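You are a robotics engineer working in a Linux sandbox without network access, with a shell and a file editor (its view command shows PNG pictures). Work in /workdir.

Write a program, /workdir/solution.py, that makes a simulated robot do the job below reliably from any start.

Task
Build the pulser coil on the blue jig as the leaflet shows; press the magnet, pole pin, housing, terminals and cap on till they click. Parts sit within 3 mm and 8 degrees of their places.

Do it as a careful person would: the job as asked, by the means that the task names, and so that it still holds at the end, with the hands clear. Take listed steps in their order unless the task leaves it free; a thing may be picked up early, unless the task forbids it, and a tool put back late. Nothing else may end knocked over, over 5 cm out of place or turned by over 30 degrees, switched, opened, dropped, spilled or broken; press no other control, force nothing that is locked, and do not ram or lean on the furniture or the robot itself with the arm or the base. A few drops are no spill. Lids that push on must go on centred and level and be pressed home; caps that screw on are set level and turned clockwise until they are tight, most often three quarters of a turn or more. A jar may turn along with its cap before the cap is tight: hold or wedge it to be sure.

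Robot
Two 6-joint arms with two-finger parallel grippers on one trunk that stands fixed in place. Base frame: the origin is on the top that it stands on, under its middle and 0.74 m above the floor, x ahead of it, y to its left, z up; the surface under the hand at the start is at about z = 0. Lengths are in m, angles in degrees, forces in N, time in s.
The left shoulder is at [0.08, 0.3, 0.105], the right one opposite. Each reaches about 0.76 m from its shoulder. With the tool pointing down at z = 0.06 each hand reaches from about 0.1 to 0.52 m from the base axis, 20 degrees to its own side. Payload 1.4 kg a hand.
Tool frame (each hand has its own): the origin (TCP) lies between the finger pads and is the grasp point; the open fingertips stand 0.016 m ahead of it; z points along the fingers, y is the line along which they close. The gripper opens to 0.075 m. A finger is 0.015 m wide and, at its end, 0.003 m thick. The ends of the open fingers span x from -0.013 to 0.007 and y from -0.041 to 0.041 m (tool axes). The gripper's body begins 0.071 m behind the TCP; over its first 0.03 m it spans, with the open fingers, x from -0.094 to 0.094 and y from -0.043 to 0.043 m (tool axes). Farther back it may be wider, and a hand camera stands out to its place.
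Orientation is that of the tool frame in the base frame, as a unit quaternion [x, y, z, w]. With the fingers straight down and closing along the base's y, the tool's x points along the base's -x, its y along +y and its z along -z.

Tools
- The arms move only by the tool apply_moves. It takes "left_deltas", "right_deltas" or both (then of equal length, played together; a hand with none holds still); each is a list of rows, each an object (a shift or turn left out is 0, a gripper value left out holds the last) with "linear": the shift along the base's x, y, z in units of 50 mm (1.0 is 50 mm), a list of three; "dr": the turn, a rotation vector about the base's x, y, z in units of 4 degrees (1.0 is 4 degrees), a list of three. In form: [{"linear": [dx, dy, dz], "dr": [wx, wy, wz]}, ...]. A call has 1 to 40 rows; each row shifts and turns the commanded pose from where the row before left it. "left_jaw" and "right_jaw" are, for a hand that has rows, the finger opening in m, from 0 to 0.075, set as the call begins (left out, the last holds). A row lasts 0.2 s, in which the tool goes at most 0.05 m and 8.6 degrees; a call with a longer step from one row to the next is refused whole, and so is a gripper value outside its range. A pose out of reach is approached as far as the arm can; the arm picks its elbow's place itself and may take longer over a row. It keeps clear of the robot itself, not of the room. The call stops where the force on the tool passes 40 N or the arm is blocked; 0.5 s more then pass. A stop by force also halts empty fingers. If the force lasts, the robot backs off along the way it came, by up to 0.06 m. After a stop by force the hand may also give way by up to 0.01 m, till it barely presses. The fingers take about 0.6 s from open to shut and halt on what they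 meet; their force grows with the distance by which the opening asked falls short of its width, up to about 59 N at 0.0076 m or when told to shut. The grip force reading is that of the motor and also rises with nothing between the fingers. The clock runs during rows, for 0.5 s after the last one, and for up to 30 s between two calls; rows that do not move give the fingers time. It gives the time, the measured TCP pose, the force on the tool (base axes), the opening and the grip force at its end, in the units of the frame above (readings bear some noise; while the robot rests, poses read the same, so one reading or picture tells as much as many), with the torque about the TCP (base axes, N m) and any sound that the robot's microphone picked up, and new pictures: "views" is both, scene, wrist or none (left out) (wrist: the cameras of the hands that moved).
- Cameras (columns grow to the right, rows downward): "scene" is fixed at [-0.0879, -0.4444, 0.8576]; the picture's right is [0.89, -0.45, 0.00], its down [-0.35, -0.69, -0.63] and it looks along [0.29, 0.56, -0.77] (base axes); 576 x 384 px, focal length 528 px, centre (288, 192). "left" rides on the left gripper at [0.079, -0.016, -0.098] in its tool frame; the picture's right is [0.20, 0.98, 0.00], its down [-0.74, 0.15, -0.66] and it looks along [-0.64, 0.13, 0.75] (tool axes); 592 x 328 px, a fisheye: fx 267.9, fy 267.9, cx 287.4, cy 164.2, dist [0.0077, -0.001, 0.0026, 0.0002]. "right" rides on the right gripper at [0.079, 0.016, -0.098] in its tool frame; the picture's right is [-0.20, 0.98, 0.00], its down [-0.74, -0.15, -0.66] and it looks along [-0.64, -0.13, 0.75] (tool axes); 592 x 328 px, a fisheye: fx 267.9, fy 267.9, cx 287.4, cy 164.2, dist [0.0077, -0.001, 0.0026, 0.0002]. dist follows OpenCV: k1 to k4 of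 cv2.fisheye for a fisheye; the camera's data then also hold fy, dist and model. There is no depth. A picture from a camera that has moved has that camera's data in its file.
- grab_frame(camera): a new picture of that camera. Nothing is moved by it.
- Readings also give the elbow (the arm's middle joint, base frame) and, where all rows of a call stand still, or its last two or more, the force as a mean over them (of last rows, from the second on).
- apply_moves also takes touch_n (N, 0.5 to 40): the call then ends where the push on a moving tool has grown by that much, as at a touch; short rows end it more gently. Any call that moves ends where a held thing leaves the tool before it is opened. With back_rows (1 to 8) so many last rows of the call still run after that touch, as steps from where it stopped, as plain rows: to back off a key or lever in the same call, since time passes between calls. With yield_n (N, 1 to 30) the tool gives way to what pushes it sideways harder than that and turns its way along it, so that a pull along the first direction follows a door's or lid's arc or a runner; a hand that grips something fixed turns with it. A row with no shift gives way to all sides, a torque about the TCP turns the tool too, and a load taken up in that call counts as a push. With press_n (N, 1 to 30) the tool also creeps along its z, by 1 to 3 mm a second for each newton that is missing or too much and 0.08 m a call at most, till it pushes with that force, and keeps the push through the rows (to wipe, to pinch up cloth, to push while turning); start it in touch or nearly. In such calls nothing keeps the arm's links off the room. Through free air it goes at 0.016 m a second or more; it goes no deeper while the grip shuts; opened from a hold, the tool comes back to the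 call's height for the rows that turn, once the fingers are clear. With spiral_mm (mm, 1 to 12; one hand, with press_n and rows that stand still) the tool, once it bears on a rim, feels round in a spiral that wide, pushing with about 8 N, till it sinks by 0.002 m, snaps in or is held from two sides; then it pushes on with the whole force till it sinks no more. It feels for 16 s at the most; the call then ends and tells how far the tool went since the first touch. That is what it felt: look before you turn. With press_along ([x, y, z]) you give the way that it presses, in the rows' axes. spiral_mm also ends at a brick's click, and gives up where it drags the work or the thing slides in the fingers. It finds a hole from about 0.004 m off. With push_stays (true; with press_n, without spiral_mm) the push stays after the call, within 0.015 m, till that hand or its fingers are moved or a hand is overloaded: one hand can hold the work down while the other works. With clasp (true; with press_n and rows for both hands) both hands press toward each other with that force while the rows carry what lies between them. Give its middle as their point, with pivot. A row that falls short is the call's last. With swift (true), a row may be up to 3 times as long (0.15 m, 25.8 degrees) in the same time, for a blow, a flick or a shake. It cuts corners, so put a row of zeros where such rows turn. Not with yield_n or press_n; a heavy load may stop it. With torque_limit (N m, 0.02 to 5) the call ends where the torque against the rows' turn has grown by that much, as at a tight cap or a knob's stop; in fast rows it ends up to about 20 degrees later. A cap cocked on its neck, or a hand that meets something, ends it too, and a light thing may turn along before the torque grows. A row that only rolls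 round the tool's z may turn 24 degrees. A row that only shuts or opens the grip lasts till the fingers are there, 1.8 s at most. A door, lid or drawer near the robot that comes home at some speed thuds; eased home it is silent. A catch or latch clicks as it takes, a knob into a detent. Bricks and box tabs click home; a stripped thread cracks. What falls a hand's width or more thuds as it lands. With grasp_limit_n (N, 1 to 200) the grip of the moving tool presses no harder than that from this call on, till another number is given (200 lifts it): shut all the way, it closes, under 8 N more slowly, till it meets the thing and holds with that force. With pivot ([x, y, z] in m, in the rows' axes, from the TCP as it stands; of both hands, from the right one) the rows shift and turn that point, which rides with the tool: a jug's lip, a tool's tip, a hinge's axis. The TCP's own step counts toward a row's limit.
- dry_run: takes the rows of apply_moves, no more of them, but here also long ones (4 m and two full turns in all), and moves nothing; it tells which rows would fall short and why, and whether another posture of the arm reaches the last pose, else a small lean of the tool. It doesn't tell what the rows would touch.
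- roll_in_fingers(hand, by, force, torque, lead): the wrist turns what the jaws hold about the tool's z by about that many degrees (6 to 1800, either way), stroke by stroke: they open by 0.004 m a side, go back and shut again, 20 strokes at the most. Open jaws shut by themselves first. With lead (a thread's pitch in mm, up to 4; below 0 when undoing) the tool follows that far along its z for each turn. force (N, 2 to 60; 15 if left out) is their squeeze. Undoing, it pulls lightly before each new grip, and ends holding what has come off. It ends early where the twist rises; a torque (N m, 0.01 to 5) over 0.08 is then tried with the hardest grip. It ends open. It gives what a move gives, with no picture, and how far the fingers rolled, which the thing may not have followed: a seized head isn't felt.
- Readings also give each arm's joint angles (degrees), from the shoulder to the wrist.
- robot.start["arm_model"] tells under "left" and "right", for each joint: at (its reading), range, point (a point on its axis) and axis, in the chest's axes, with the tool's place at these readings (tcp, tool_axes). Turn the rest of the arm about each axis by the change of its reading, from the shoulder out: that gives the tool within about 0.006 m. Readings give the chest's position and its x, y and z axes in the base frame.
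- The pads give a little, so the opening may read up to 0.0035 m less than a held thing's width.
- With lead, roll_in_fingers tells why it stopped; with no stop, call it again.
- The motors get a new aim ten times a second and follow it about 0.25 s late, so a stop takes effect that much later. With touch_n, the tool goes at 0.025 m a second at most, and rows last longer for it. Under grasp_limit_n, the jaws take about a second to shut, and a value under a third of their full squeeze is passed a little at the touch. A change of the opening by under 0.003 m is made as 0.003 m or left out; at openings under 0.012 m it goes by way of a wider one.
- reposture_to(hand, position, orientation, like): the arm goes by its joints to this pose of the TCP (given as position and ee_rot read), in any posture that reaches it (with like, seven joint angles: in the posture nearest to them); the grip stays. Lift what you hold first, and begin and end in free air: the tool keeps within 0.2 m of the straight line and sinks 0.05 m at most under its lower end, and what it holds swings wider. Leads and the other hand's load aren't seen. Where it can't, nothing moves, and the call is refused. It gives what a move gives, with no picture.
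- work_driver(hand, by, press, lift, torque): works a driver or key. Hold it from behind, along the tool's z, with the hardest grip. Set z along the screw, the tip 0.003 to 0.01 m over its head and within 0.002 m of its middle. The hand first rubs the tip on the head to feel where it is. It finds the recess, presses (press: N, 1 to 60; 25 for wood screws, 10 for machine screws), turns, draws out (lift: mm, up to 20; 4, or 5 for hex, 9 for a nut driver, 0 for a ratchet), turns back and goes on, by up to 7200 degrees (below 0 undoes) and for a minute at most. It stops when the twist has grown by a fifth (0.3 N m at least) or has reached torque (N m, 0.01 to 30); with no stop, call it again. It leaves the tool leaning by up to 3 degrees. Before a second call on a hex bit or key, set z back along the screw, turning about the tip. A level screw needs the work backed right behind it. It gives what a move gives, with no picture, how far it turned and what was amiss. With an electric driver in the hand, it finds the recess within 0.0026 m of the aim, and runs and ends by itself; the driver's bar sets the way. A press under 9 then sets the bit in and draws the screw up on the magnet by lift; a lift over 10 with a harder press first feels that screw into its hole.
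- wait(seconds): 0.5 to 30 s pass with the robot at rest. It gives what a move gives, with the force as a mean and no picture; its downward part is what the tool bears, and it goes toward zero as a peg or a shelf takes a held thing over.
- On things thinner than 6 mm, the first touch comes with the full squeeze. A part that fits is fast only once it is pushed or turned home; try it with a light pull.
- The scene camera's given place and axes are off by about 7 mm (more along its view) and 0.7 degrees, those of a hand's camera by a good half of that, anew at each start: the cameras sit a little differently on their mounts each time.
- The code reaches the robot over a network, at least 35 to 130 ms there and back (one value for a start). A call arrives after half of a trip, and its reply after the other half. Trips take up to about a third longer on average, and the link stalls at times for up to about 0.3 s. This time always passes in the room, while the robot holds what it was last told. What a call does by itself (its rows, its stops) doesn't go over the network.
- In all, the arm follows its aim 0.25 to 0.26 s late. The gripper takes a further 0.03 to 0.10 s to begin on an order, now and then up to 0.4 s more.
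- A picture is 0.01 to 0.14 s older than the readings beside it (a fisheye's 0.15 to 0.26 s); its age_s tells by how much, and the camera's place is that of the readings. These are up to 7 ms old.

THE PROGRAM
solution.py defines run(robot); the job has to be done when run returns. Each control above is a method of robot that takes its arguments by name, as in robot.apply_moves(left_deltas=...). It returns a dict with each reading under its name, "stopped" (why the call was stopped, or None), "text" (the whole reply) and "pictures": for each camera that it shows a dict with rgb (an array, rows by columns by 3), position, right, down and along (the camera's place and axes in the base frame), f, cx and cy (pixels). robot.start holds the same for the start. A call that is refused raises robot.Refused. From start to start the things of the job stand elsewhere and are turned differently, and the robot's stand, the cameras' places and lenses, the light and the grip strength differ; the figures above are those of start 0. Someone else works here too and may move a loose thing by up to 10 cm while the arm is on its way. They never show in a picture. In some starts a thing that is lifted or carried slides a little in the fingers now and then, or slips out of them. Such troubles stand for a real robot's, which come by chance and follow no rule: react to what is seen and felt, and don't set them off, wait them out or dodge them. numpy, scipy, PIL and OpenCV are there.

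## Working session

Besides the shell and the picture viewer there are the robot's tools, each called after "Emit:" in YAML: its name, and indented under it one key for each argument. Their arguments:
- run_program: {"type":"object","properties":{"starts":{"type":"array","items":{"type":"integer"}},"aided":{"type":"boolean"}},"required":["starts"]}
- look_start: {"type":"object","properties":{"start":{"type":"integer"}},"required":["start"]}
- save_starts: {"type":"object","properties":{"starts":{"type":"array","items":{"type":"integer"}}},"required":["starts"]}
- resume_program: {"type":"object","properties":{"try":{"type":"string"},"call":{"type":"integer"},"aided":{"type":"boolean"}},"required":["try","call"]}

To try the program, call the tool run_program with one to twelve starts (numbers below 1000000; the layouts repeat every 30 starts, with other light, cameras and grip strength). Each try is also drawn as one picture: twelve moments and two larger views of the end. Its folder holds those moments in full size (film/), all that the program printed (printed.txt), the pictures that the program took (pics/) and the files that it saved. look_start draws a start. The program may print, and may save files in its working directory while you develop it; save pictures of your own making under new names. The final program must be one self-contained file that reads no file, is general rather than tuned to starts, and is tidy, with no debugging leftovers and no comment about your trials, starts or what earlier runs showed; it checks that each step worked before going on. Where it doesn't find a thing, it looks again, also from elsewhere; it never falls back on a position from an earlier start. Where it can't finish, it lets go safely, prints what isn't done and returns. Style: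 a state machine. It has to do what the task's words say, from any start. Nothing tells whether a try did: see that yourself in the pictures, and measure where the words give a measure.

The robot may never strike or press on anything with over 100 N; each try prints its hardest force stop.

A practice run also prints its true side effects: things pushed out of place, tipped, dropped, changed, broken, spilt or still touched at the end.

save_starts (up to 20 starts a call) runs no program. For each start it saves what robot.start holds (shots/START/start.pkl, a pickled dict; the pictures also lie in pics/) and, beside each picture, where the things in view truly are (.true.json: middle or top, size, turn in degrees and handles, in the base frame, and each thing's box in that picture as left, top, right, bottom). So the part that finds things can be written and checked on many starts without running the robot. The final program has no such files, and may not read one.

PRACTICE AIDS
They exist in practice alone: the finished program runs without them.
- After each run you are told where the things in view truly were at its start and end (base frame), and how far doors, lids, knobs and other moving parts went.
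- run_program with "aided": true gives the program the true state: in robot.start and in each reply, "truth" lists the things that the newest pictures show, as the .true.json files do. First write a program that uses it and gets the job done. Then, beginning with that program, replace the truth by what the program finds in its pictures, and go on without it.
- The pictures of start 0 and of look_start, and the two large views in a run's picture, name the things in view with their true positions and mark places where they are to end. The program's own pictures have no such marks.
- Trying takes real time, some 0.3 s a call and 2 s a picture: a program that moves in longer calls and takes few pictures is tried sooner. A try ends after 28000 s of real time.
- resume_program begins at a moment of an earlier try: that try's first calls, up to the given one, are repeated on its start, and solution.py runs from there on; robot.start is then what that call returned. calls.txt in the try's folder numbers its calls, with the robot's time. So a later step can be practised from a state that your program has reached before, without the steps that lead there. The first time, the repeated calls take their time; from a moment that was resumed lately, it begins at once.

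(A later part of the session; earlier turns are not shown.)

View /workdir/runs/032_start268/film.png

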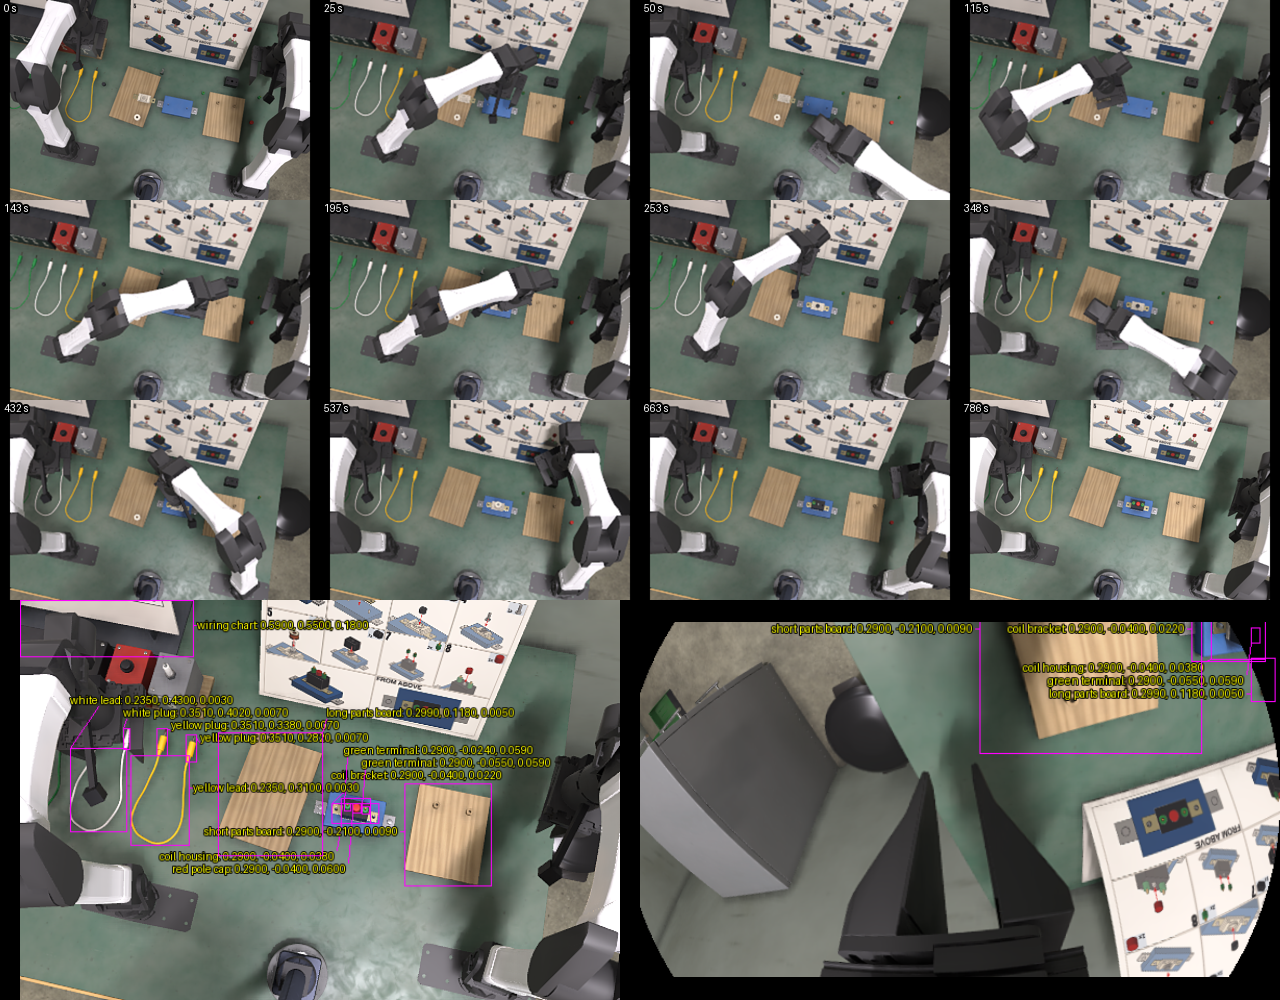

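```bash
cd /workdir && dev/s 032_start253 | head -80; grep -n "stopped\|##" runs/032_start253/dbg.txt | head -30
```

```text
0:FIND_JIG bracket 0:CALIBRATE bracket 28:SURVEY 66:I bracket 72:G 89:C 95:N 101:P 106:I magnet 112:G 117! it isn't where it was 118:I magnet 124:I magnet 130:G 151:C 158:N 165:P 173:I pole pin 181:G 199:C 206:N 212:P 218:I bobbin 226:G 248:C 250! the right arm was stopped 254:I bobbin 260:I bobbin 268:G 286:C 293:N 309:P 314:I housing 320:G 337:C 342:N 359:P 366:I terminal 372:G 394:C 402:N 417:P 423:I terminal 429:G 450:C 457:N 490:P 496:I cap 502:G 525:C 534:N 538:P 544:FINISH 
105:[169]     ## apply_moves  heard: snap
139:[214]     ## apply_moves  heard: snap
158:[250]     ## apply_moves stopped in row 14 (right hand): the held thing left the tool; the commanded pose is now the measured one stopped in row 14 (right hand): the held thing left the tool; the commanded pose is now the measured one
159:[250] !!! setback the right arm was stopped
229:[362]     ## apply_moves  heard: snap
268:[419]     ## apply_moves  heard: snap
321:[492]     ## apply_moves  heard: snap
355:[540]     ## apply_moves  heard: snap
```

```bash
cd /workdir && cat src/a_geometry.py src/b_vision.py
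```

```text
"""Build the pulser coil on the blue jig.

The leaflet's order is: bracket, magnet, pole pin, bobbin, housing, two terminals, cap.
Every thing is known by its shape. The edges of these shapes are fitted to the pictures, and
one Kalman filter turns the fits into the true places of the hands, the jig and the parts.
A state machine (class Job, at the end) takes each part from the bench to its seat.
"""
from contextlib import suppress
from copy import copy
from dataclasses import dataclass, replace
from enum import Enum, auto
from functools import cached_property, lru_cache
from itertools import islice, product

import cv2
import numpy as np
from scipy.linalg import block_diag
from scipy.spatial import ConvexHull
from scipy.spatial.transform import Rotation

MM = 0.001
DEG = np.pi / 180
AHEAD, ACROSS, UP = np.eye(3)


# ------------------------------------------------------------------------------- geometry

def unit(v):
    return v / np.maximum(norm(v), 1e-12)[..., None]


def norm(v):
    return np.sqrt(np.einsum("...i,...i", v, v))


def first(pair):
    return pair[0]


def turn(vector):
    return cv2.Rodrigues(np.array(vector, float))[0]


def turn_vector(matrix):
    return Rotation.from_matrix(matrix).as_rotvec()


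def turn_between(a, b):
    """The least turn that takes direction a to direction b, as a rotation vector."""
    axis = np.cross(a, b)
    return unit(axis) * np.arctan2(norm(axis), np.dot(a, b))


def bearing(v):
    return np.arctan2(v[1], v[0])


def towards(angle):
    return np.array([np.cos(angle), np.sin(angle), 0])


def wrapped(angle):
    return (angle + np.pi) % (2 * np.pi) - np.pi


def tilt_of(a):
    return np.arccos(np.clip(a[2, 2], -1, 1))


def pose(position=(0, 0, 0), rotation=np.eye(3)):
    out = np.eye(4)
    out[:3, :3], out[:3, 3] = rotation, position
    return out


def inverse(a):
    return pose(-a[:3, :3].T @ a[:3, 3], a[:3, :3].T)


def apply(a, points):
    return np.asarray(points) @ a[:3, :3].T + a[:3, 3]


def gap(a, b):
    """The shift and the turn (six numbers) that take pose a to pose b."""
    return np.concatenate([b[:3, 3] - a[:3, 3], turn_vector(b[:3, :3] @ a[:3, :3].T)])


def shifted(a, step):
    """Pose a after a shift (three numbers) or a shift and a turn about its origin (six)."""
    rotation = a[:3, :3] if len(step) == 3 else turn(step[3:]) @ a[:3, :3]
    return pose(a[:3, 3] + step[:3], rotation)


def turned_over(a):
    return a @ np.diag([1, -1, -1, 1])


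def hand_pose(position, heading, lean=0.0):
    """Fingers down, the camera facing along heading, the fingertips leaning that way by lean."""
    return pose(position, turn(UP * heading) @ turn(ACROSS * (np.pi - lean)))


def spread(shift_mm, turn_deg):
    """Standard deviations of a pose; each argument is one number or three."""
    return np.r_[np.broadcast_to(shift_mm, 3) * MM, np.broadcast_to(turn_deg, 3) * DEG]


class Chain:
    """The kinematics of one arm."""

    MOVING = [0, 1, 3, 4, 5, 6]

    def __init__(self, model, chest):
        at, limits, points, axes = (np.array(model[key], float)[self.MOVING]
                                    for key in ("at", "range", "point", "axis"))
        self.rest, self.limits = at * DEG, limits * DEG
        self.points, self.axes = points + chest, unit(axes)
        self.foot = self.points[0] * [1, 1, 0]
        self.tool = pose(np.add(model["tcp"], chest),
                         turn(turn_vector(np.transpose(model["tool_axes"]))))

    def links(self, joints):
        frames = [np.eye(4)]
        for point, axis, angle in zip(self.points, self.axes, joints - self.rest):
            rotation = turn(axis * angle)
            frames.append(frames[-1] @ pose(point - rotation @ point, rotation))
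        return np.array(frames[1:])

    def forward(self, joints):
        return self.links(joints)[-1] @ self.tool

    def motion(self, joints):
        """The tool's pose and, a row for each joint, how that joint shifts and turns it."""
        frames = self.links(joints)
        tool = frames[-1] @ self.tool
        axes = np.einsum("nij,nj->ni", frames[:, :3, :3], self.axes)
        points = np.einsum("nij,nj->ni", frames[:, :3, :3], self.points) + frames[:, :3, 3]
        return tool, np.hstack([np.cross(axes, tool[:3, 3] - points), axes])

    def solve(self, goal, seed=None):
        """Joint angles for a tool pose, regardless of the joints' ranges; None if out of reach."""
        if seed is None:
            out = bearing(goal[:3, 3] - self.foot)
            roll = wrapped(bearing(goal[:3, 1]) - out - np.pi / 2)
            seed = [out * np.sign(self.axes[0, 2]), *self.rest[1:5], roll * np.sign(self.axes[5, 2])]
        joints = np.array(seed, float)
        for _ in range(16):
            tool, rates = self.motion(joints)
            error = gap(tool, goal)
            if np.abs(error).max() < 1e-6:
                return joints
            step = np.linalg.solve(rates @ rates.T + 1e-6 * np.eye(6), rates @ error)
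            joints += step * min(1, 0.5 / np.abs(step).max())
        return None

    def room(self, joints):
        """How far the joints are from their nearest end; below zero if beyond it."""
        if joints is None:
            return -1.0
        return min((joints - self.limits[:, 0]).min(), (self.limits[:, 1] - joints).min(),
                   (joints[2] - 25 * DEG) / 3)


# --------------------------------------------------------------------- pictures and shapes

RUN = 5  # edge samples that are judged together
SLOPE_UNIT = 100  # slopes of pictures are kept as whole numbers

# Hues, as log(red / green) and log(blue / green) less those of the bench, and how much they vary.
HUES = {"bench": (0, 0, 0.14), "wood": (0.35, -0.14, 0.13), "blue": (-0.21, 0.55, 0.28),
        "red": (1.35, 0.03, 0.5), "green": (-0.64, -0.43, 0.38), "grey": (0.2, 0.12, 0.15)}


class View:
    """One picture, with its lens and the camera's pose."""

    def __init__(self, picture):
        self.rgb = np.asarray(picture["rgb"])
        self.focal = np.array([picture["f"], picture.get("fy", picture["f"])])
        self.centre = np.array([picture["cx"], picture["cy"]]) - 0.5
        self.fisheye = np.r_[picture["dist"][::-1], 1] if picture.get("model") == "fisheye" else None
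        axes = np.transpose([picture["right"], picture["down"], picture["along"]])
        self.pose = pose(picture["position"], turn(turn_vector(axes)))
        self.blockers = []

    def moved_to(self, camera):
        view = copy(self)
        view.pose = camera
        return view

    def in_blue(self):
        """The same view with only the blueness of each pixel, which shading hardly changes."""
        logs, view = np.log(np.float32(self.rgb) + 8), copy(self)
        view.rgb = np.clip(logs[..., 2] - logs[..., :2].mean(-1), 0, 0.5) * 200
        view.slopes, view.soft_slopes = image_slopes(view.rgb, 0.8), image_slopes(view.rgb, 1.8)
        return view

    @cached_property
    def evened(self):
        """The same view with its shadows lifted, so that faint edges show in them."""
        lifted, view = 150 * np.log(np.float32(self.rgb) + 25), copy(self)
        view.slopes, view.soft_slopes = image_slopes(lifted, 0.6), image_slopes(lifted, 1.2)
        return view

    @cached_property
    def paints(self):
        """For each paint, how much each pixel looks like it. Steel is told from a glare
        by edges that run in all directions."""
        red, green, blue = cv2.split(np.log(cv2.GaussianBlur(np.float32(self.rgb), (0, 0), 0.8) + 6))
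        hue, light = np.dstack([red - green, blue - green]), (red + green + blue) / 3
        near = hue[:len(hue) // 2:4, ::4].reshape(-1, 2)
        usual = (-0.17, -0.16)
        hue -= np.median([usual, *near[norm(near - usual) < 0.16]], axis=0)
        paints = {name: 1 / (1 + (norm(hue - np.float32((a, b))) / far) ** 6) for name, (a, b, far) in HUES.items()}
        bench = paints["bench"][::4, ::4] ** 2 + 1e-4
        around = cv2.GaussianBlur(light[::4, ::4] * bench, (0, 0), 10) / cv2.GaussianBlur(bench, (0, 0), 10)
        lighter = light - cv2.resize(around, light.shape[::-1])
        paints["white"] = paints["grey"] * np.clip(lighter / 0.35, 0, 1)
        paints["black"] = paints["grey"] ** 0.5 * np.clip(0.7 * paints["grey"] - lighter / 0.35, 0, 1)
        dx, dy = np.float32(self.evened.slopes) / SLOPE_UNIT
        xx, xy, yy = (cv2.GaussianBlur((a * b).sum(-1), (0, 0), 3) for a, b in ((dx, dx), (dx, dy), (dy, dy)))
        least = np.maximum(0.47 * (xx + yy) - np.hypot((xx - yy) / 2, xy), 0)
        paints["detail"] = least / (least + 40)
        paints["steel"] = paints["grey"] * paints["detail"]
        return {name: np.uint8(255 * image) for name, image in paints.items()}

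    @cached_property
    def slopes(self):
        return image_slopes(self.rgb, 0.6)

    @cached_property
    def soft_slopes(self):
        return image_slopes(self.rgb, 1.2)

    def pixels(self, local):
        """Pixels of points in the camera's frame."""
        if self.fisheye is None:
            return local[..., :2] / local[..., 2:] * self.focal + self.centre
        off = np.maximum(norm(local[..., :2])[..., None], 1e-9)
        angle = np.arctan2(off, local[..., 2:])
        radius = angle * np.polyval(self.fisheye, angle ** 2)
        return local[..., :2] / off * radius * self.focal + self.centre

    def project(self, points):
        return self.pixels(apply(inverse(self.pose), points))

    def shows(self, pixels):
        inside = ((pixels > 3) & (pixels < np.array(self.rgb.shape[1::-1]) - 4)).all(-1)
        return inside & (self.fisheye is None or norm(pixels - self.centre) < 1.04 * self.focal[0])

    def sees(self, points):
        """The pixels of points in the room, and how well each is seen: 0 if not at all."""
        local = apply(inverse(self.pose), points)
        pixels = self.pixels(local)
        seen = self.shows(pixels)
        for shape, where, _ in self.blockers:
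            back = inverse(where)
            seen[seen] = ~shape.hides(back[:3, 3], apply(back, local[seen]), 4 * MM)
        return pixels.astype(np.float32), seen * (0.25 / np.maximum(norm(local), 0.18)) ** 3

    def rays(self, pixels):
        flat = (np.asarray(pixels, float) - self.centre) / self.focal
        off = np.maximum(norm(flat)[..., None], 1e-9)
        angle = np.arctan(off)
        if self.fisheye is not None:
            for _ in range(4):
                angle = off / np.polyval(self.fisheye, angle ** 2)
        return np.concatenate([flat / off * np.sin(angle), np.cos(angle)], -1) @ self.pose[:3, :3].T

    def on_level(self, pixels, height):
        """Where the rays of these pixels meet a level plane."""
        rays = self.rays(pixels)
        return self.pose[:3, 3] + rays * (height - self.pose[2, 3]) / np.minimum(rays[..., 2:], -0.01)


def image_slopes(image, blur):
    smooth = cv2.GaussianBlur(np.float32(image), (0, 0), blur) * SLOPE_UNIT / 2
    return [np.int16(cv2.Sobel(smooth, -1, dx, 1 - dx, ksize=1)) for dx in (1, 0)]


class Shape:
    """A rigid thing: convex solids and the edges that a camera can see of it. Sizes are in mm,
    heights count from its foot, and its origin lies at half its height."""

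    def __init__(self, height=0.0, pitch=2.5):
        self.height, self.pitch = height * MM, pitch
        self.solids, self.corners = [], np.zeros((0, 3))
        self.points = self.steps = self.outward = np.zeros((0, RUN, 3))
        self.radius = np.zeros((0, RUN, 1))
        self.creased = np.zeros(0, bool)

    def _metres(self, corners):
        return np.asarray(corners, float) * MM - UP * self.height / 2

    def _wire(self, corners, radius, outward, creased=True):
        def runs(a):
            return ((a[1:] + a[:-1]) / 2).reshape(-1, RUN, a.shape[1])
        corners = self._metres(corners)
        count = len(corners) // RUN
        self.points = np.r_[self.points, runs(corners)]
        self.steps = np.r_[self.steps, np.diff(corners, axis=0).reshape(-1, RUN, 3)]
        self.outward = np.r_[self.outward, unit(runs(np.broadcast_to(outward, corners.shape)))]
        self.radius = np.r_[self.radius, runs(np.linspace(*np.broadcast_to(radius, 2), len(corners))[:, None] * MM)]
        self.creased = np.r_[self.creased, np.full(count, creased)]
        return self

    def line(self, a, b, radius=0.0, outward=(0, 0, 0), creased=True):
        count = max(1, round(norm(np.subtract(b, a)) / self.pitch))
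        return self._wire(np.linspace(a, b, count * RUN + 1), radius, outward, creased)

    def circle(self, width, z, x=0.0, bevel=0.0, facing=1):
        angle = np.linspace(0, 2 * np.pi, max(6, round(np.pi * width / self.pitch)) * RUN + 1)
        out = np.c_[np.cos(angle), np.sin(angle), 0 * angle]
        return self._wire(out * (width / 2 - bevel) + [x, 0, z - facing * bevel], bevel, out + facing * UP)

    def solid(self, corners):
        self.corners = np.r_[self.corners, self._metres(corners)]
        planes = ConvexHull(self._metres(corners)).equations
        planes = planes[np.unique(planes.round(6), axis=0, return_index=True)[1]]
        self.solids.append(planes + [0, 0, 0, 0.03 * MM])
        return self

    def block(self, length, width, low, high, x=0.0, bevel=0.0, creased=True):
        signs = np.array(list(product((-1, 1), repeat=3)))
        middle, half = np.array([x, 0, (low + high) / 2]), np.array([length, width, high - low]) / 2
        for p, q in product(signs, signs):
            if (q - p).sum() == 2 and (q >= p).all():
                self.line(middle + p * (half - bevel), middle + q * (half - bevel), bevel, p + q, creased)
        return self.solid(middle + signs * (half - 0.3 * bevel))

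    def drum(self, width, low, high, bevel=0.0):
        """A cylinder or, with two widths, a cone."""
        widths = np.broadcast_to(width, 2)
        self.circle(widths[0], low, 0, bevel, -1).circle(widths[1], high, 0, bevel)
        for side in (-1, 1):
            self.line((0, 0, low + bevel), (0, 0, high - bevel), side * widths / 2)
        return self.solid([towards(a) * (w / 2 - 0.3 * bevel) + UP * z for a in np.arange(16) * np.pi / 8
                           for w, z in zip(widths, (low + 0.3 * bevel, high - 0.3 * bevel))])

    def contour(self, eye):
        """The edges as seen from eye, and which of them can show at all. A rounded edge shows
        where the line of sight grazes it, or else as a crease."""
        side = unit(np.cross(self.steps, self.points - eye))
        lean = (side * self.outward).sum(-1, keepdims=True)
        crease = (np.abs(lean) < 0.707) & self.outward.any(-1, keepdims=True)
        way = np.where(crease, self.outward, np.where(lean < 0, -side, side))
        return self.points + way * self.radius, self.creased[:, None] | ~crease[..., 0]

    def distance(self, points, margin=0.0, upward=1.0):
        """About how far these points lie outside of it; a gap above it counts upward times."""
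        flat = np.reshape(points, (-1, 3)).T
        gaps = [((planes[:, :3] @ flat + planes[:, 3:] - margin) * np.where(planes[:, 2:3] > 0.99, upward, 1)).max(0)
                for planes in self.solids]
        return np.min(gaps, axis=0).reshape(np.shape(points)[:-1])

    def lowest(self, place):
        return apply(place, self.corners)[:, 2].min()

    def hides(self, eye, points, margin=0.0):
        rays = np.ascontiguousarray((points - eye).reshape(-1, 3).T, np.float32)
        hidden = np.zeros(rays.shape[1], bool)
        for planes in self.solids:
            outside = planes[:, :3] @ eye + planes[:, 3] - margin + 1e-12
            nearness = np.float32(-planes[:, :3] / outside[:, None]) @ rays  # over 1 where a ray crosses a plane
            hidden |= nearness[outside > 0].min(0, initial=np.inf) > nearness[outside < 0].max(0, initial=1)
        return hidden.reshape(points.shape[:-1])


class Outline:
    """The visible edges of a shape at a place in a camera's frame."""

    def __init__(self, view, shape, place, blockers):
        eye = inverse(place)[:3, 3]
        points, seen = shape.contour(eye)
        seen &= ~shape.hides(eye, points)
        whole = seen.all(1).sum()
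        local = apply(place, points)
        for other, where, margin in blockers:
            back = inverse(where)
            seen[seen] = ~other.hides(back[:3, 3], apply(back, local[seen]), margin)
        at = view.pixels(local)
        keep = (seen & view.shows(at)).all(1)
        self.view, self.points, self.at = view, points[keep], at[keep]
        self.share = keep.sum() / whole
        along = view.pixels(apply(place, self.points + shape.steps[keep] / 100)) - self.at
        self.length = norm(along).sum(1) * 100
        self.normal = unit(along[..., ::-1] * [1, -1]).astype(np.float32)

    def contrast(self, slopes, offsets, method):
        """The colour step across each run of edge samples, at each offset."""
        spots = np.float32(self.at[:, :, None]) + np.float32(offsets)
        flat = spots.reshape(-1, spots.shape[2], 2)
        total = sum(self.normal[:, None, :, k] @ np.float32(cv2.remap(image, flat, None, method)).reshape(len(spots), RUN, -1)
                    for k, image in enumerate(slopes))
        return norm(total.reshape(len(spots), spots.shape[2], -1)) / (RUN * SLOPE_UNIT)

    def nearest_edges(self, reach):
        """For each run: how many pixels away the picture has an edge, and how strong it is."""
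        far = np.ceil(reach * 2.5 + 0.5)
        steps = np.arange(-far, far + 0.1, 0.5)
        power = self.contrast(self.view.slopes, self.normal[:, :, None] * steps[:, None], cv2.INTER_CUBIC)
        a, b, c = power[:, :-2], power[:, 1:-1], power[:, 2:]
        merit = ((b >= a) & (b > c)) * np.sqrt(b) * np.exp(-0.5 * (steps[1:-1] / reach) ** 2)
        best = np.arange(len(merit)), merit.argmax(1)
        a, b, c, found = a[best], b[best], c[best], merit[best] > 0
        offset = steps[1:-1][best[1]] + 0.25 * (a - c) / np.minimum(a - 2 * b + c, -1e-6)
        return offset * found, b * found

    def rates(self, place, ways):
        """By how many pixels each run moves across itself for each way of moving the shape."""
        moved = np.array([apply(shifted(place, way * 1e-4), self.points) for way in ways])
        return ((self.view.pixels(moved) - self.at) * self.normal).sum(-1).mean(-1).T * 1e4

    def sweep(self, shifts):
        """How well the outline lies on edges when it is slid over the picture."""
        power = self.contrast(self.view.soft_slopes, shifts, cv2.INTER_LINEAR)
        return self.length @ (power / (power + 6)) / self.length.sum()


@dataclass
class Match:
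    """A shape fitted to a picture."""

    place: np.ndarray
    certainty: np.ndarray  # information matrix, in units of the expected spread
    score: float  # share of the visible outline that lies on edges
    share: float  # share of the outline that is visible
    surprise: float  # squared distance from the expected place, in standard deviations

    @property
    def merit(self):
        return self.score - 0.002 * self.surprise


def refine(view, shape, expected, ways, start, blockers, reaches=(2, 1.4, 1, 0.8, 0.8)):
    """Pull a shape's outline onto the nearest edges. The rows of ways span its expected spread."""
    place = start
    for reach in reaches:
        outline = Outline(view, shape, place, blockers)
        if len(outline.at) < 5:
            return None
        offset, power = outline.nearest_edges(reach)
        rates = outline.rates(place, ways)
        off = np.linalg.solve(ways.T, gap(expected, place))
        crisp = power ** 2 / (power ** 2 + 25)
        step = np.zeros(6)
        for scale in (1.0, 0.8, 0.7):
            agree = crisp / (1 + ((offset - rates @ step) / (scale * reach)) ** 2) ** 1.5
            weight = agree * np.minimum(outline.length / 6, 1.5) / 0.35 ** 2
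            certainty = rates.T @ (rates * weight[:, None])
            step = np.linalg.solve(certainty + np.eye(6), rates.T @ (weight * offset) - off)
        place = shifted(place, step @ ways)
    score = outline.length @ agree / outline.length.sum()
    return Match(place, certainty, score, outline.share, ((off + step) ** 2).sum())


def match(view, shape, expected, ways, blockers):
    """Find a shape near where it is expected: slide some likely outlines over the picture and
    refine the best of them. None if it isn't in view."""
    outline = Outline(view, shape, expected, blockers)
    if len(outline.at) < 5:
        return None
    middle = outline.points.mean((0, 1))
    spot = view.pixels(apply(expected, middle))
    slide = np.array([view.pixels(apply(shifted(expected, way * 1e-4), middle)) - spot for way in ways]) * 1e4
    undo = np.linalg.pinv(slide)
    reach = np.clip(3 * norm(slide.T).max(), 3, 50)
    steps = np.linspace(-reach, reach, 2 * int(min(reach, 8 + reach / 3)) + 1)
    shifts = np.array(list(product(steps, steps)))
    shifts = shifts[norm(shifts) <= reach]

    # The other ways change the outline's form; those that matter are tried in steps.
    reform = np.eye(6) - slide @ undo
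    _, sizes, mixes = np.linalg.svd(outline.rates(expected, reform @ ways), full_matrices=False)
    counts = np.minimum(sizes[:3] / np.sqrt(len(outline.at)), (3, 1, 1)).astype(int)
    starts = []
    for amounts in product(*(np.arange(-n, n + 1) * 2 / (n + 0.5) for n in counts)):
        mix = np.array(amounts) @ mixes[:3] @ reform
        outline = Outline(view, shape, shifted(expected, mix @ ways), blockers)
        if len(outline.at) >= 5:
            offs = mix + shifts @ undo
            scores = outline.sweep(shifts) - 0.002 * (offs ** 2).sum(1)
            starts.append((scores.max(), shifted(expected, offs[scores.argmax()] @ ways)))
    starts = [start for _, start in sorted(starts, key=lambda s: -s[0])[:3]]
    reaches = (3, 2.4) * (len(starts) > 1) + (1.8, 1.4, 1, 0.8, 0.8)
    found = [refine(view, shape, expected, ways, start, blockers, reaches) for start in starts]
    found.append(refine(view, shape, expected, ways, expected, blockers))
    return max(filter(None, found), key=lambda m: m.merit, default=None)
```

```bash
cd /workdir && cat src/c_things.py src/d_belief.py src/e_arm.py
```

```text
# ------------------------------------------------------------------------------ the things

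JIG_TOP = 16 * MM
BOARD_TOP = 9 * MM
STRAP_TOP = 3 * MM
BOLT_TOP = 7 * MM
PIN_HEAD, PEG = 14, 3.4  # mm across
FINGERTIP = np.array([[6.3, 0, 15.8], [-6.9, 0, 15.2]]) * MM  # its two corners, in tool axes
HAND_CAMERA = np.array([79, 0, -98]) * MM
TRUNK_FOOT, ARM_FOOT = 0.06, (0.05, 0.11)  # how far the robot's own feet reach from their middles


def post(length, width, top, x=0.0, y=0.0):
    """The corners of a block that is rooted in the bench, so that nothing can lie under it."""
    return list(product((x - length / 2, x + length / 2), (y - width / 2, y + width / 2), (-40, top)))


def jig_shape():
    """The blue block and its two pins."""
    shape = Shape(pitch=4).block(104.4, 64.4, -16, 0, bevel=1.5, creased=False)
    return shape.solid(post(4, 4, 9, -34)).solid(post(4, 4, 9, 34))


def strap_shape():
    """The strap under the jig and its two bolts."""
    return Shape().solid(post(150, 26, 0)).solid(post(9, 9, 4, -63.5)).solid(post(9, 9, 4, 63.5))


def board_shape(length, sockets=()):
    shape = Shape(pitch=6).block(length, 130, -9, 0)
    for y in sockets:
        shape.solid([towards(a) * 6.5 + (50, y, z) for a in np.arange(8) * np.pi / 4 for z in (0, 9)])
    return shape


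def bracket_shape():
    shape = Shape(12).block(82, 17.5, 0, 2).block(45.1, 29.1, 2, 7, bevel=0.6)
    shape.drum(20.5, 7, 12).circle(15, 12)
    for end in (-1, 1):
        shape.circle(6.2, 2, end * 34.1).block(7, 23.4, 6.4, 12, end * 16.2, bevel=0.6)
    return shape


def pin_shape():
    return Shape(25).drum(PIN_HEAD, 0, 3).drum(6.9, 3, 23).drum((6.9, 5.1), 23, 25)


def bobbin_shape():
    return Shape(13).drum(22, 0, 0.8).drum(19.2, 0.8, 12.2).drum(22, 12.2, 13).circle(7.5, 13)


def terminal_shape():
    return Shape(25).drum(11, 7, 18, bevel=0.5).drum((1.9, 3.6), 0, 3).drum(3.6, 3, 8).drum(3.2, 17, 25, bevel=0.4)


def housing_shape():
    shape = Shape(30.4).block(45, 29, 0, 30.4).circle(8.1, 30.4)
    for end in (-1, 1):
        shape.circle(4.1, 30.4, end * 15.5)
        shape.line((-21, end * 13, 0), (21, end * 13, 0)).line((end * 21, -13, 0), (end * 21, 13, 0))
    return shape


@lru_cache(maxsize=32)
def finger_shape(opening):
    """Both fingers in tool axes, at an opening in mm."""
    shape = Shape(pitch=4)
    for side in (-1, 1):
        def corners(*points):
            return [(x, side * (opening / 2 - 0.1 + out), z) for x, out, z in points]
        edge = corners((-41, 1.65, -25), (-6.9, 0, 14.2), (6.3, 0, 15), (6.3, 2.9, 15),
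                       (6.5, 7.6, -12.1), (6.5, 17.6, -36))
        for a, b in zip(edge, edge[1:]):
            shape.line(a, b)
        shape.solid(edge[:5] + corners((6.5, 0, -25), (-30, 7, -12)))
        shape.solid(corners((6.5, 0, -12.1), (6.5, 7.6, -12.1), (-29, 1.7, -12.1), (-29, 7, -12.1),
                            (6.5, 2, -62), (6.5, 28, -62), (-72, 3.5, -62), (-72, 20, -62)))
    return shape.solid(list(product((-94, 7), (-66, 66), (-100, -58))))


@dataclass(eq=False)
class Kind:
    """A kind of part. Lengths are given in mm and kept in m."""

    name: str
    shape: Shape
    paint: str
    chance: float  # how well its outline may fit other things
    size: tuple  # length and width where the fingers hold it
    bare: float  # how much of it stays below the fingertips
    seat: float  # height of its foot above the jig, once it is home
    travel: float  # how far it slides from the rim of its seat until it is home
    tipped: tuple = ((90, 0),)  # the other ways it can lie, as turns about its x and y in degrees
    clicks: bool = True

    def __post_init__(self):
        self.size = np.broadcast_to(self.size, 2) * MM
        self.bare, self.seat, self.travel = self.bare * MM, self.seat * MM, self.travel * MM
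        self.height, self.round = self.shape.height, self.size[0] == self.size[1]
        self.radius = norm(self.shape.corners).max()
        self.guided = self.travel > 4.5 * MM  # whether its seat keeps it in place before it is pressed home

    @cached_property
    def rests(self):
        """All the ways it can lie on a level surface."""
        rests = []
        for tilt in ((0, 0), *self.tipped):
            span = 2 * np.pi * bool(tilt[0] % 180) if self.round else np.pi
            headings = np.linspace(0, span, int(span * self.radius / (5 * MM)) + 1, endpoint=False)
            rests += [turn(UP * heading) @ turn(np.r_[tilt, 0] * DEG) for heading in headings]
        return rests


JIG, STRAP = jig_shape(), strap_shape()
RIG = Shape(pitch=50).block(105, 400, 0, 115)
BOARDS = board_shape(200), board_shape(160, sockets=(-30, 30))
BRACKET = Kind("bracket", bracket_shape(), "white", chance=0.4,
               size=(45, 29), bare=2.3, seat=0, travel=9, tipped=((180, 0),), clicks=False)
MAGNET = Kind("magnet", Shape(10).drum(14, 0, 10, bevel=0.6), "black", chance=0.6,
              size=14, bare=5.8, seat=7, travel=5)
PIN = Kind("pole pin", pin_shape(), "steel", chance=0.5,
           size=7, bare=9, seat=18, travel=0, tipped=((100, 0),))
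BOBBIN = Kind("bobbin", bobbin_shape(), "white", chance=0.45,
              size=22, bare=1.5, seat=20, travel=22, clicks=False)
HOUSING = Kind("housing", housing_shape(), "black", chance=0.46,
               size=(45, 29), bare=15, seat=7, travel=26, tipped=((90, 0), (180, 0), (0, 90)))
TERMINAL = Kind("terminal", terminal_shape(), "green", chance=0.35,
                size=11, bare=9.5, seat=30.4, travel=7)
CAP = Kind("cap", Shape(12).drum(14, 0, 12, bevel=0.5).circle(7.4, 0), "red", chance=0.35,
           size=14, bare=4, seat=38, travel=4, tipped=((90, 0), (180, 0)))

# The leaflet's steps: a kind of part, and where it goes along the jig.
STEPS = [(BRACKET, 0), (MAGNET, 0), (PIN, 0), (BOBBIN, 0), (HOUSING, 0),
         (TERMINAL, 15.5 * MM), (TERMINAL, -15.5 * MM), (CAP, 0)]
REVERSIBLE = [MAGNET, TERMINAL]  # their two ends look alike
PLAINEST_FIRST = [CAP, TERMINAL, BRACKET, HOUSING, BOBBIN, MAGNET, PIN]


# ------------------------------------------------------------------- where things truly are

class Belief:
    """A Kalman filter over named groups of six small unknowns."""

    def __init__(self):
        self.slots, self.scales = {}, {}
        self.mean, self.cov = np.zeros(0), np.zeros((0, 0))

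    def __getitem__(self, key):
        return self.mean[self.slots[key]]

    def state(self):
        return self.mean.copy(), self.cov.copy()

    def restore(self, state):
        self.mean, self.cov = (each.copy() for each in state)

    def reset(self, key, scale):
        if key not in self.slots:
            self.slots[key] = np.arange(6) + len(self.mean)
            self.mean, self.cov = np.r_[self.mean, np.zeros(6)], block_diag(self.cov, np.zeros((6, 6)))
        self.scales[key] = scale
        self.fade(key, 0.0)

    def fade(self, key, keep):
        """Forget part of what is known of a group."""
        slot, keep = self.slots[key], np.broadcast_to(keep, 6)
        self.mean[slot] *= keep
        self.cov[slot] *= keep[:, None]
        self.cov[:, slot] *= keep
        self.loosen(key, self.scales[key] * np.sqrt(1 - keep ** 2))

    def loosen(self, key, scale):
        self.cov[self.slots[key], self.slots[key]] += scale ** 2

    def rates(self, where, keys):
        """How the pose where() changes with the unknowns of these groups."""
        now, rates = where(), np.zeros((6, len(self.mean)))
        for index in np.concatenate([self.slots[key] for key in set(keys)]):
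            self.mean[index] += 1e-6
            rates[:, index] = gap(now, where()) * 1e6
            self.mean[index] -= 1e-6
        return rates

    def correct(self, rates, before, after, change):
        """Take in that a quantity with these rates went from covariance before to after."""
        gain = np.linalg.solve(before, rates @ self.cov).T
        self.mean += gain @ change
        self.cov -= gain @ (before - after) @ gain.T
        self.cov = (self.cov + self.cov.T) / 2

    def measure(self, rates, error, scale):
        before = rates @ self.cov @ rates.T + np.diag(np.square(scale))
        self.correct(rates, before, 0 * before, error)


class Thing:
    """Something whose pose is known more or less, in the room or on a carrier."""

    def __init__(self, belief, place, scale, shape=None, carrier=None, kind=None):
        self.belief, self.shape, self.kind = belief, shape, kind
        self.put(place, scale, carrier)

    def put(self, place, scale, carrier=None):
        self.place, self.carrier = place, carrier
        self.belief.reset(self, scale)

    @property
    def keys(self):
        return [self] + (self.carrier.keys if self.carrier else [])

    def local(self):
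        return shifted(self.place, self.belief[self])

    def pose(self):
        return self.carrier.pose() @ self.local() if self.carrier else self.local()

    @property
    def position(self):
        return self.pose()[:3, 3]

    def distance(self, points, *options):
        return self.shape.distance(apply(inverse(self.pose()), points), *options)

    def find(self, camera, view, others, least):
        """Look for it in a camera's picture and, if that share of its outline shows, learn from it."""
        def where():
            return inverse(camera.pose()) @ self.pose()

        expected = where()
        rates = self.belief.rates(where, camera.keys + self.keys)
        ray, size = expected[:3, 3], np.ptp(self.shape.points, axis=(0, 1)).max()
        blur = norm(ray) / view.focal[0] * 0.15
        depth = (2.5 if size > 0.04 else 14) * blur / size  # a small thing's size and tilt in a picture are deceptive
        noise = block_diag(np.eye(3) * blur ** 2 + np.outer(ray, ray) * depth ** 2, np.eye(3) * (1.6 * depth) ** 2)
        before = rates @ self.belief.cov @ rates.T + noise
        ways = np.linalg.cholesky(before).T
        back, line = inverse(camera.pose()), np.linspace(camera.position, self.position, 20)
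        blockers = [(other.shape, back @ other.pose(), 0.6 * MM if other.carrier and other.carrier is camera.carrier else -0.3 * MM)
                    for other in others if other is not self and other.distance(line).min() < 0.7 * size]
        found = match(view, self.shape, expected, ways, blockers + view.blockers)
        if not found or found.score < least or found.surprise > 60:
            return None
        after = ways.T @ np.linalg.solve(found.certainty + np.eye(6), ways)
        self.belief.correct(rates, before, after, gap(expected, found.place))
        return found


# -------------------------------------------------------------------------------- the arms

class Setback(Exception):
    """A step didn't work out."""


class Link:
    """The robot, its latest reply, and how many parts it has heard click home and not pop out."""

    def __init__(self, robot):
        self.robot, self.reply, self.clicks, self.popped = robot, robot.start, 0, False

    def call(self, control, **arguments):
        try:
            reply = getattr(self.robot, control)(**arguments)
        except self.robot.Refused as refusal:
            raise Setback(f"the robot refused: {refusal}") from refusal
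        heard = " ".join(line for line in reply["text"].splitlines() if line.startswith("heard"))
        self.clicks += heard.count("snap") - heard.count("pop")
        self.popped |= "pop" in heard
        if control in ("apply_moves", "reposture_to"):
            self.reply = reply
        return reply


class Arm:
    """One arm. Its methods take and give true poses; only aim and reading are the motors' own."""

    PLAY = np.array([0.15, 0.04, 0.04, 0.2, 0.15, 0.15]) * DEG
    HANDY = 0.23  # a distance from the shoulder where the hand is in nobody's way
    STIFFNESS = np.array([80, 80, 80, 10, 10, 10])  # N m for each radian

    def __init__(self, name, link, belief):
        self.name, self.link, self.belief = name, link, belief
        self.chain = Chain(link.reply["arm_model"][name], np.array(link.reply["chest position"]))
        self.side = np.sign(self.chain.foot[1])
        self.keys = self.offsets, self.play, self.bend = [(name, k) for k in ("offsets", "play", "bend")]
        belief.reset(self.offsets, np.array([1.2, 1.0, 1.2, 2.5, 1.2, 3.0]) * DEG)
        belief.reset(self.play, self.PLAY)
        belief.reset(self.bend, spread(1.5, 0.4))
        self.aim, self.give, self.stopped = self.reading, 0.0, False
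        self.joints = self.chain.solve(self.reading)
        mount = inverse(self.reading) @ View(link.reply["pictures"][name]).pose
        self.camera = Thing(belief, mount, spread(3.2, 0.25), carrier=self)
        self.fingers = Thing(belief, np.eye(4), spread(0.01, 0.01), self.finger_shape(), self)
        self.held = None

    def value(self, what):
        return np.array(self.link.reply[f"{self.name}_{what}"])

    @property
    def reading(self):
        return pose(self.value("position"), Rotation.from_quat(self.value("ee_rot")).as_matrix())

    @property
    def opening(self):
        return float(self.value("gripper_width"))

    @property
    def force(self):
        return self.value("ft_force")

    def finger_shape(self):
        return finger_shape(round(self.opening / MM, 1))

    def points(self):
        return hand_points(round(self.opening / MM), round(self.opening / MM))

    def pose(self):
        joints = self.joints + self.belief[self.offsets] + self.belief[self.play]
        return shifted(shifted(self.chain.forward(joints), self.belief[self.bend]), UP * self.give)

    def motor_joints(self, goal):
        joints = self.chain.solve(shifted(goal, -self.belief[self.bend]))
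        return None if joints is None else joints - self.belief[self.offsets] - self.belief[self.play]

    def room(self, goal):
        return self.chain.room(self.motor_joints(goal))

    def within_reach(self, goal, most=90 * DEG):
        """The goal, turned as little as the joints need: away from the shoulder, or to an easier pose."""
        out = bearing(goal[:3, 3] - self.chain.foot)
        axes = np.cross(towards(out), UP), unit(gap(goal, hand_pose(goal[:3, 3], out, 30 * DEG))[3:])
        for angle, axis in product(np.arange(0, most, 2 * DEG), axes):
            turned = shifted(goal, np.r_[0, 0, 0, axis * angle])
            if self.room(turned) > 2.5 * DEG:
                return turned
        raise Setback(f"the {self.name} hand can't reach {goal[:3, 3].round(3)}")

    def aim_for(self, goal):
        joints = self.motor_joints(goal)
        if self.chain.room(joints) < 0:
            raise Setback(f"the {self.name} hand can't reach {goal[:3, 3].round(3)}")
        return self.chain.forward(joints)

    def rows(self, aims, pace):
        """The steps that lead through these aims, at most pace a row."""
        steps, last = [], self.aim
        for aim in aims:
            step = gap(last, aim)
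            count = int(max(norm(step[:3]) / pace, norm(step[3:]) / (8 * DEG))) + 1
            steps += [step / count] * count
            last = aim
        return steps

    def deltas(self, steps):
        return {f"{self.name}_deltas": [{"linear": (s[:3] / 0.05).tolist(), "dr": (s[3:] / (4 * DEG)).tolist()}
                                        for s in steps]}

    def send(self, aims, pace=0.03, rest=0, jaw=None, **options):
        """Lead the motors through these aims."""
        steps = self.rows(aims, pace) + [np.zeros(6)] * rest
        if jaw is not None:
            options[f"{self.name}_jaw"] = float(np.clip(jaw, 0, 0.075))
        for start in range(0, len(steps), 40):
            reply = self.drive("apply_moves", **self.deltas(steps[start:start + 40]), **options)
            if reply["stopped"] or "out of reach" in reply["text"] or "now the measured" in reply["text"]:
                self.aim, self.give, self.stopped = self.reading, 0.0, True
                raise Setback(f"the {self.name} arm was stopped")
        self.aim = [self.aim, *aims][-1]
        self.give = np.interp(self.lag / MM, (3, 8, 45), (0, 0.7, 2.6)) * MM  # of the links, unseen by the motors

    def drive(self, control, **arguments):
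        """The farther the joints go, the less still holds of their play and the links' bend."""
        before, reply = self.reading, self.link.call(control, **arguments)
        joints = self.chain.solve(self.reading, self.value("joint angles")[Chain.MOVING] * DEG)
        moved = gap(before, self.reading)
        way = norm(moved[:3]) + 0.15 * norm(moved[3:])
        self.belief.fade(self.play, np.exp(-0.005 - way / 0.06 - np.abs(joints - self.joints) / (1.5 * DEG)))
        self.belief.fade(self.bend, np.exp(-way / 0.5))
        self.joints = joints
        self.fingers.shape = self.finger_shape()
        return reply

    def move(self, goals, **options):
        self.send([self.aim_for(goal) for goal in goals], **options)

    def nudge(self, step, **options):
        self.send([shifted(self.aim, step)], **options)

    def settle(self, goal, within, tries=6):
        """Creep up to a nearby goal against the joints' friction, but not against a hindrance."""
        for _ in range(tries):
            error = gap(self.pose(), goal)
            if norm(error[:3]) < within and norm(error[3:]) < 0.8 * DEG or self.lag > 9 * MM and error[2] < 0:
                return
            self.nudge(error * np.repeat([0.8, 0.5], 3), pace=0.004, rest=1)

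    @property
    def lag(self):
        """How far the motors aim below the tool; it tells how hard the hand bears down."""
        return self.reading[2, 3] - self.aim[2, 3]

    def lower(self, most):
        """Go down, by this much at most, till the hand bears lightly on something or skids off it."""
        lowest = self.reading[2, 3] - most
        while self.reading[2, 3] > lowest:
            before = self.reading
            self.nudge(-UP * (7.5 * MM - min(self.lag, 5.5 * MM)), pace=0.002)
            moved = gap(before, self.reading)
            if -moved[2] < max(0.8 * MM, 0.7 * norm(moved[:2])) and (self.force[2] > 2.2 or self.lag > 10 * MM):
                return True
        return False

    def push(self, joints, point, force):
        """Aim the soft joints beyond these angles, so that the hand presses straight down at point."""
        load = -UP * force
        torques = self.chain.motion(joints)[1] @ np.r_[load, np.cross(point - self.pose()[:3, 3], load)]
        self.send([self.chain.forward(joints + torques / self.STIFFNESS)], pace=0.004, rest=1)

    def set_jaw(self, opening):
        self.send([], rest=3, jaw=opening)

    def lift(self, height):
        """Go straight up. After a stop only a move by the joints tells the motors' aim again."""
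        goal = self.within_reach(shifted(self.pose(), UP * height))
        if self.stopped:
            with suppress(Setback):
                aim = self.aim_for(goal)
                self.drive("reposture_to", hand=self.name, like=self.value("joint angles").tolist(),
                           position=aim[:3, 3].tolist(), orientation=Rotation.from_matrix(aim[:3, :3]).as_quat().tolist())
                self.stopped = bool(self.link.reply["stopped"])
                self.aim = self.reading if self.stopped else aim
        self.move([goal], pace=0.006)

    def route(self, goal, height, tucked=False):
        """Poses that lead straight up, round the shoulder at this height, and down to the goal.
        Tucked, the arm swings at a handy length."""
        def polar(a):
            out = (a[:3, 3] - self.chain.foot)[:2]
            twist = turn_vector(hand_pose(0 * UP, bearing(out))[:3, :3].T @ a[:3, :3])
            return np.r_[bearing(out), norm(out), a[2, 3], twist]

        def cartesian(p):
            position = self.chain.foot + [p[1] * np.cos(p[0]), p[1] * np.sin(p[0]), p[2]]
            return hand_pose(position, p[0]) @ pose(rotation=turn(p[3:]))

        corners = np.array([polar(a) for a in (self.pose(), self.pose(), goal, goal)])
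        corners[1:3, 2] = np.maximum(corners[1:3, 2], height)
        if tucked:
            corners = corners[[0, 1, 1, 2, 2, 3]]
            corners[2:4, 1] = self.HANDY
        poses = []
        for a, b in zip(corners, corners[1:]):
            count = int(np.ceil(norm((b - a) * [0.3, 1, 1, 0.2, 0.2, 0.2]) / 0.026))
            poses += [cartesian(p) for p in np.linspace(a, b, count + 1)[1:]]
        return [self.within_reach(a) for a in poses[:-1]] + [goal]

    def may_follow(self, route):
        """Whether the robot's own check lets the arm go this way, with some room at its end."""
        around = [shifted(route[-1], towards(angle * DEG) * 7 * MM) for angle in (0, 90, 180, 270)]
        aims = [self.aim] + [self.aim_for(a) for a in route[::-len(route) // 36][::-1] + around if self.room(a) > 0]
        reply = self.link.call("dry_run", **self.deltas([gap(a, b) for a, b in zip(aims, aims[1:])]))
        return "would meet" not in reply["text"]
```

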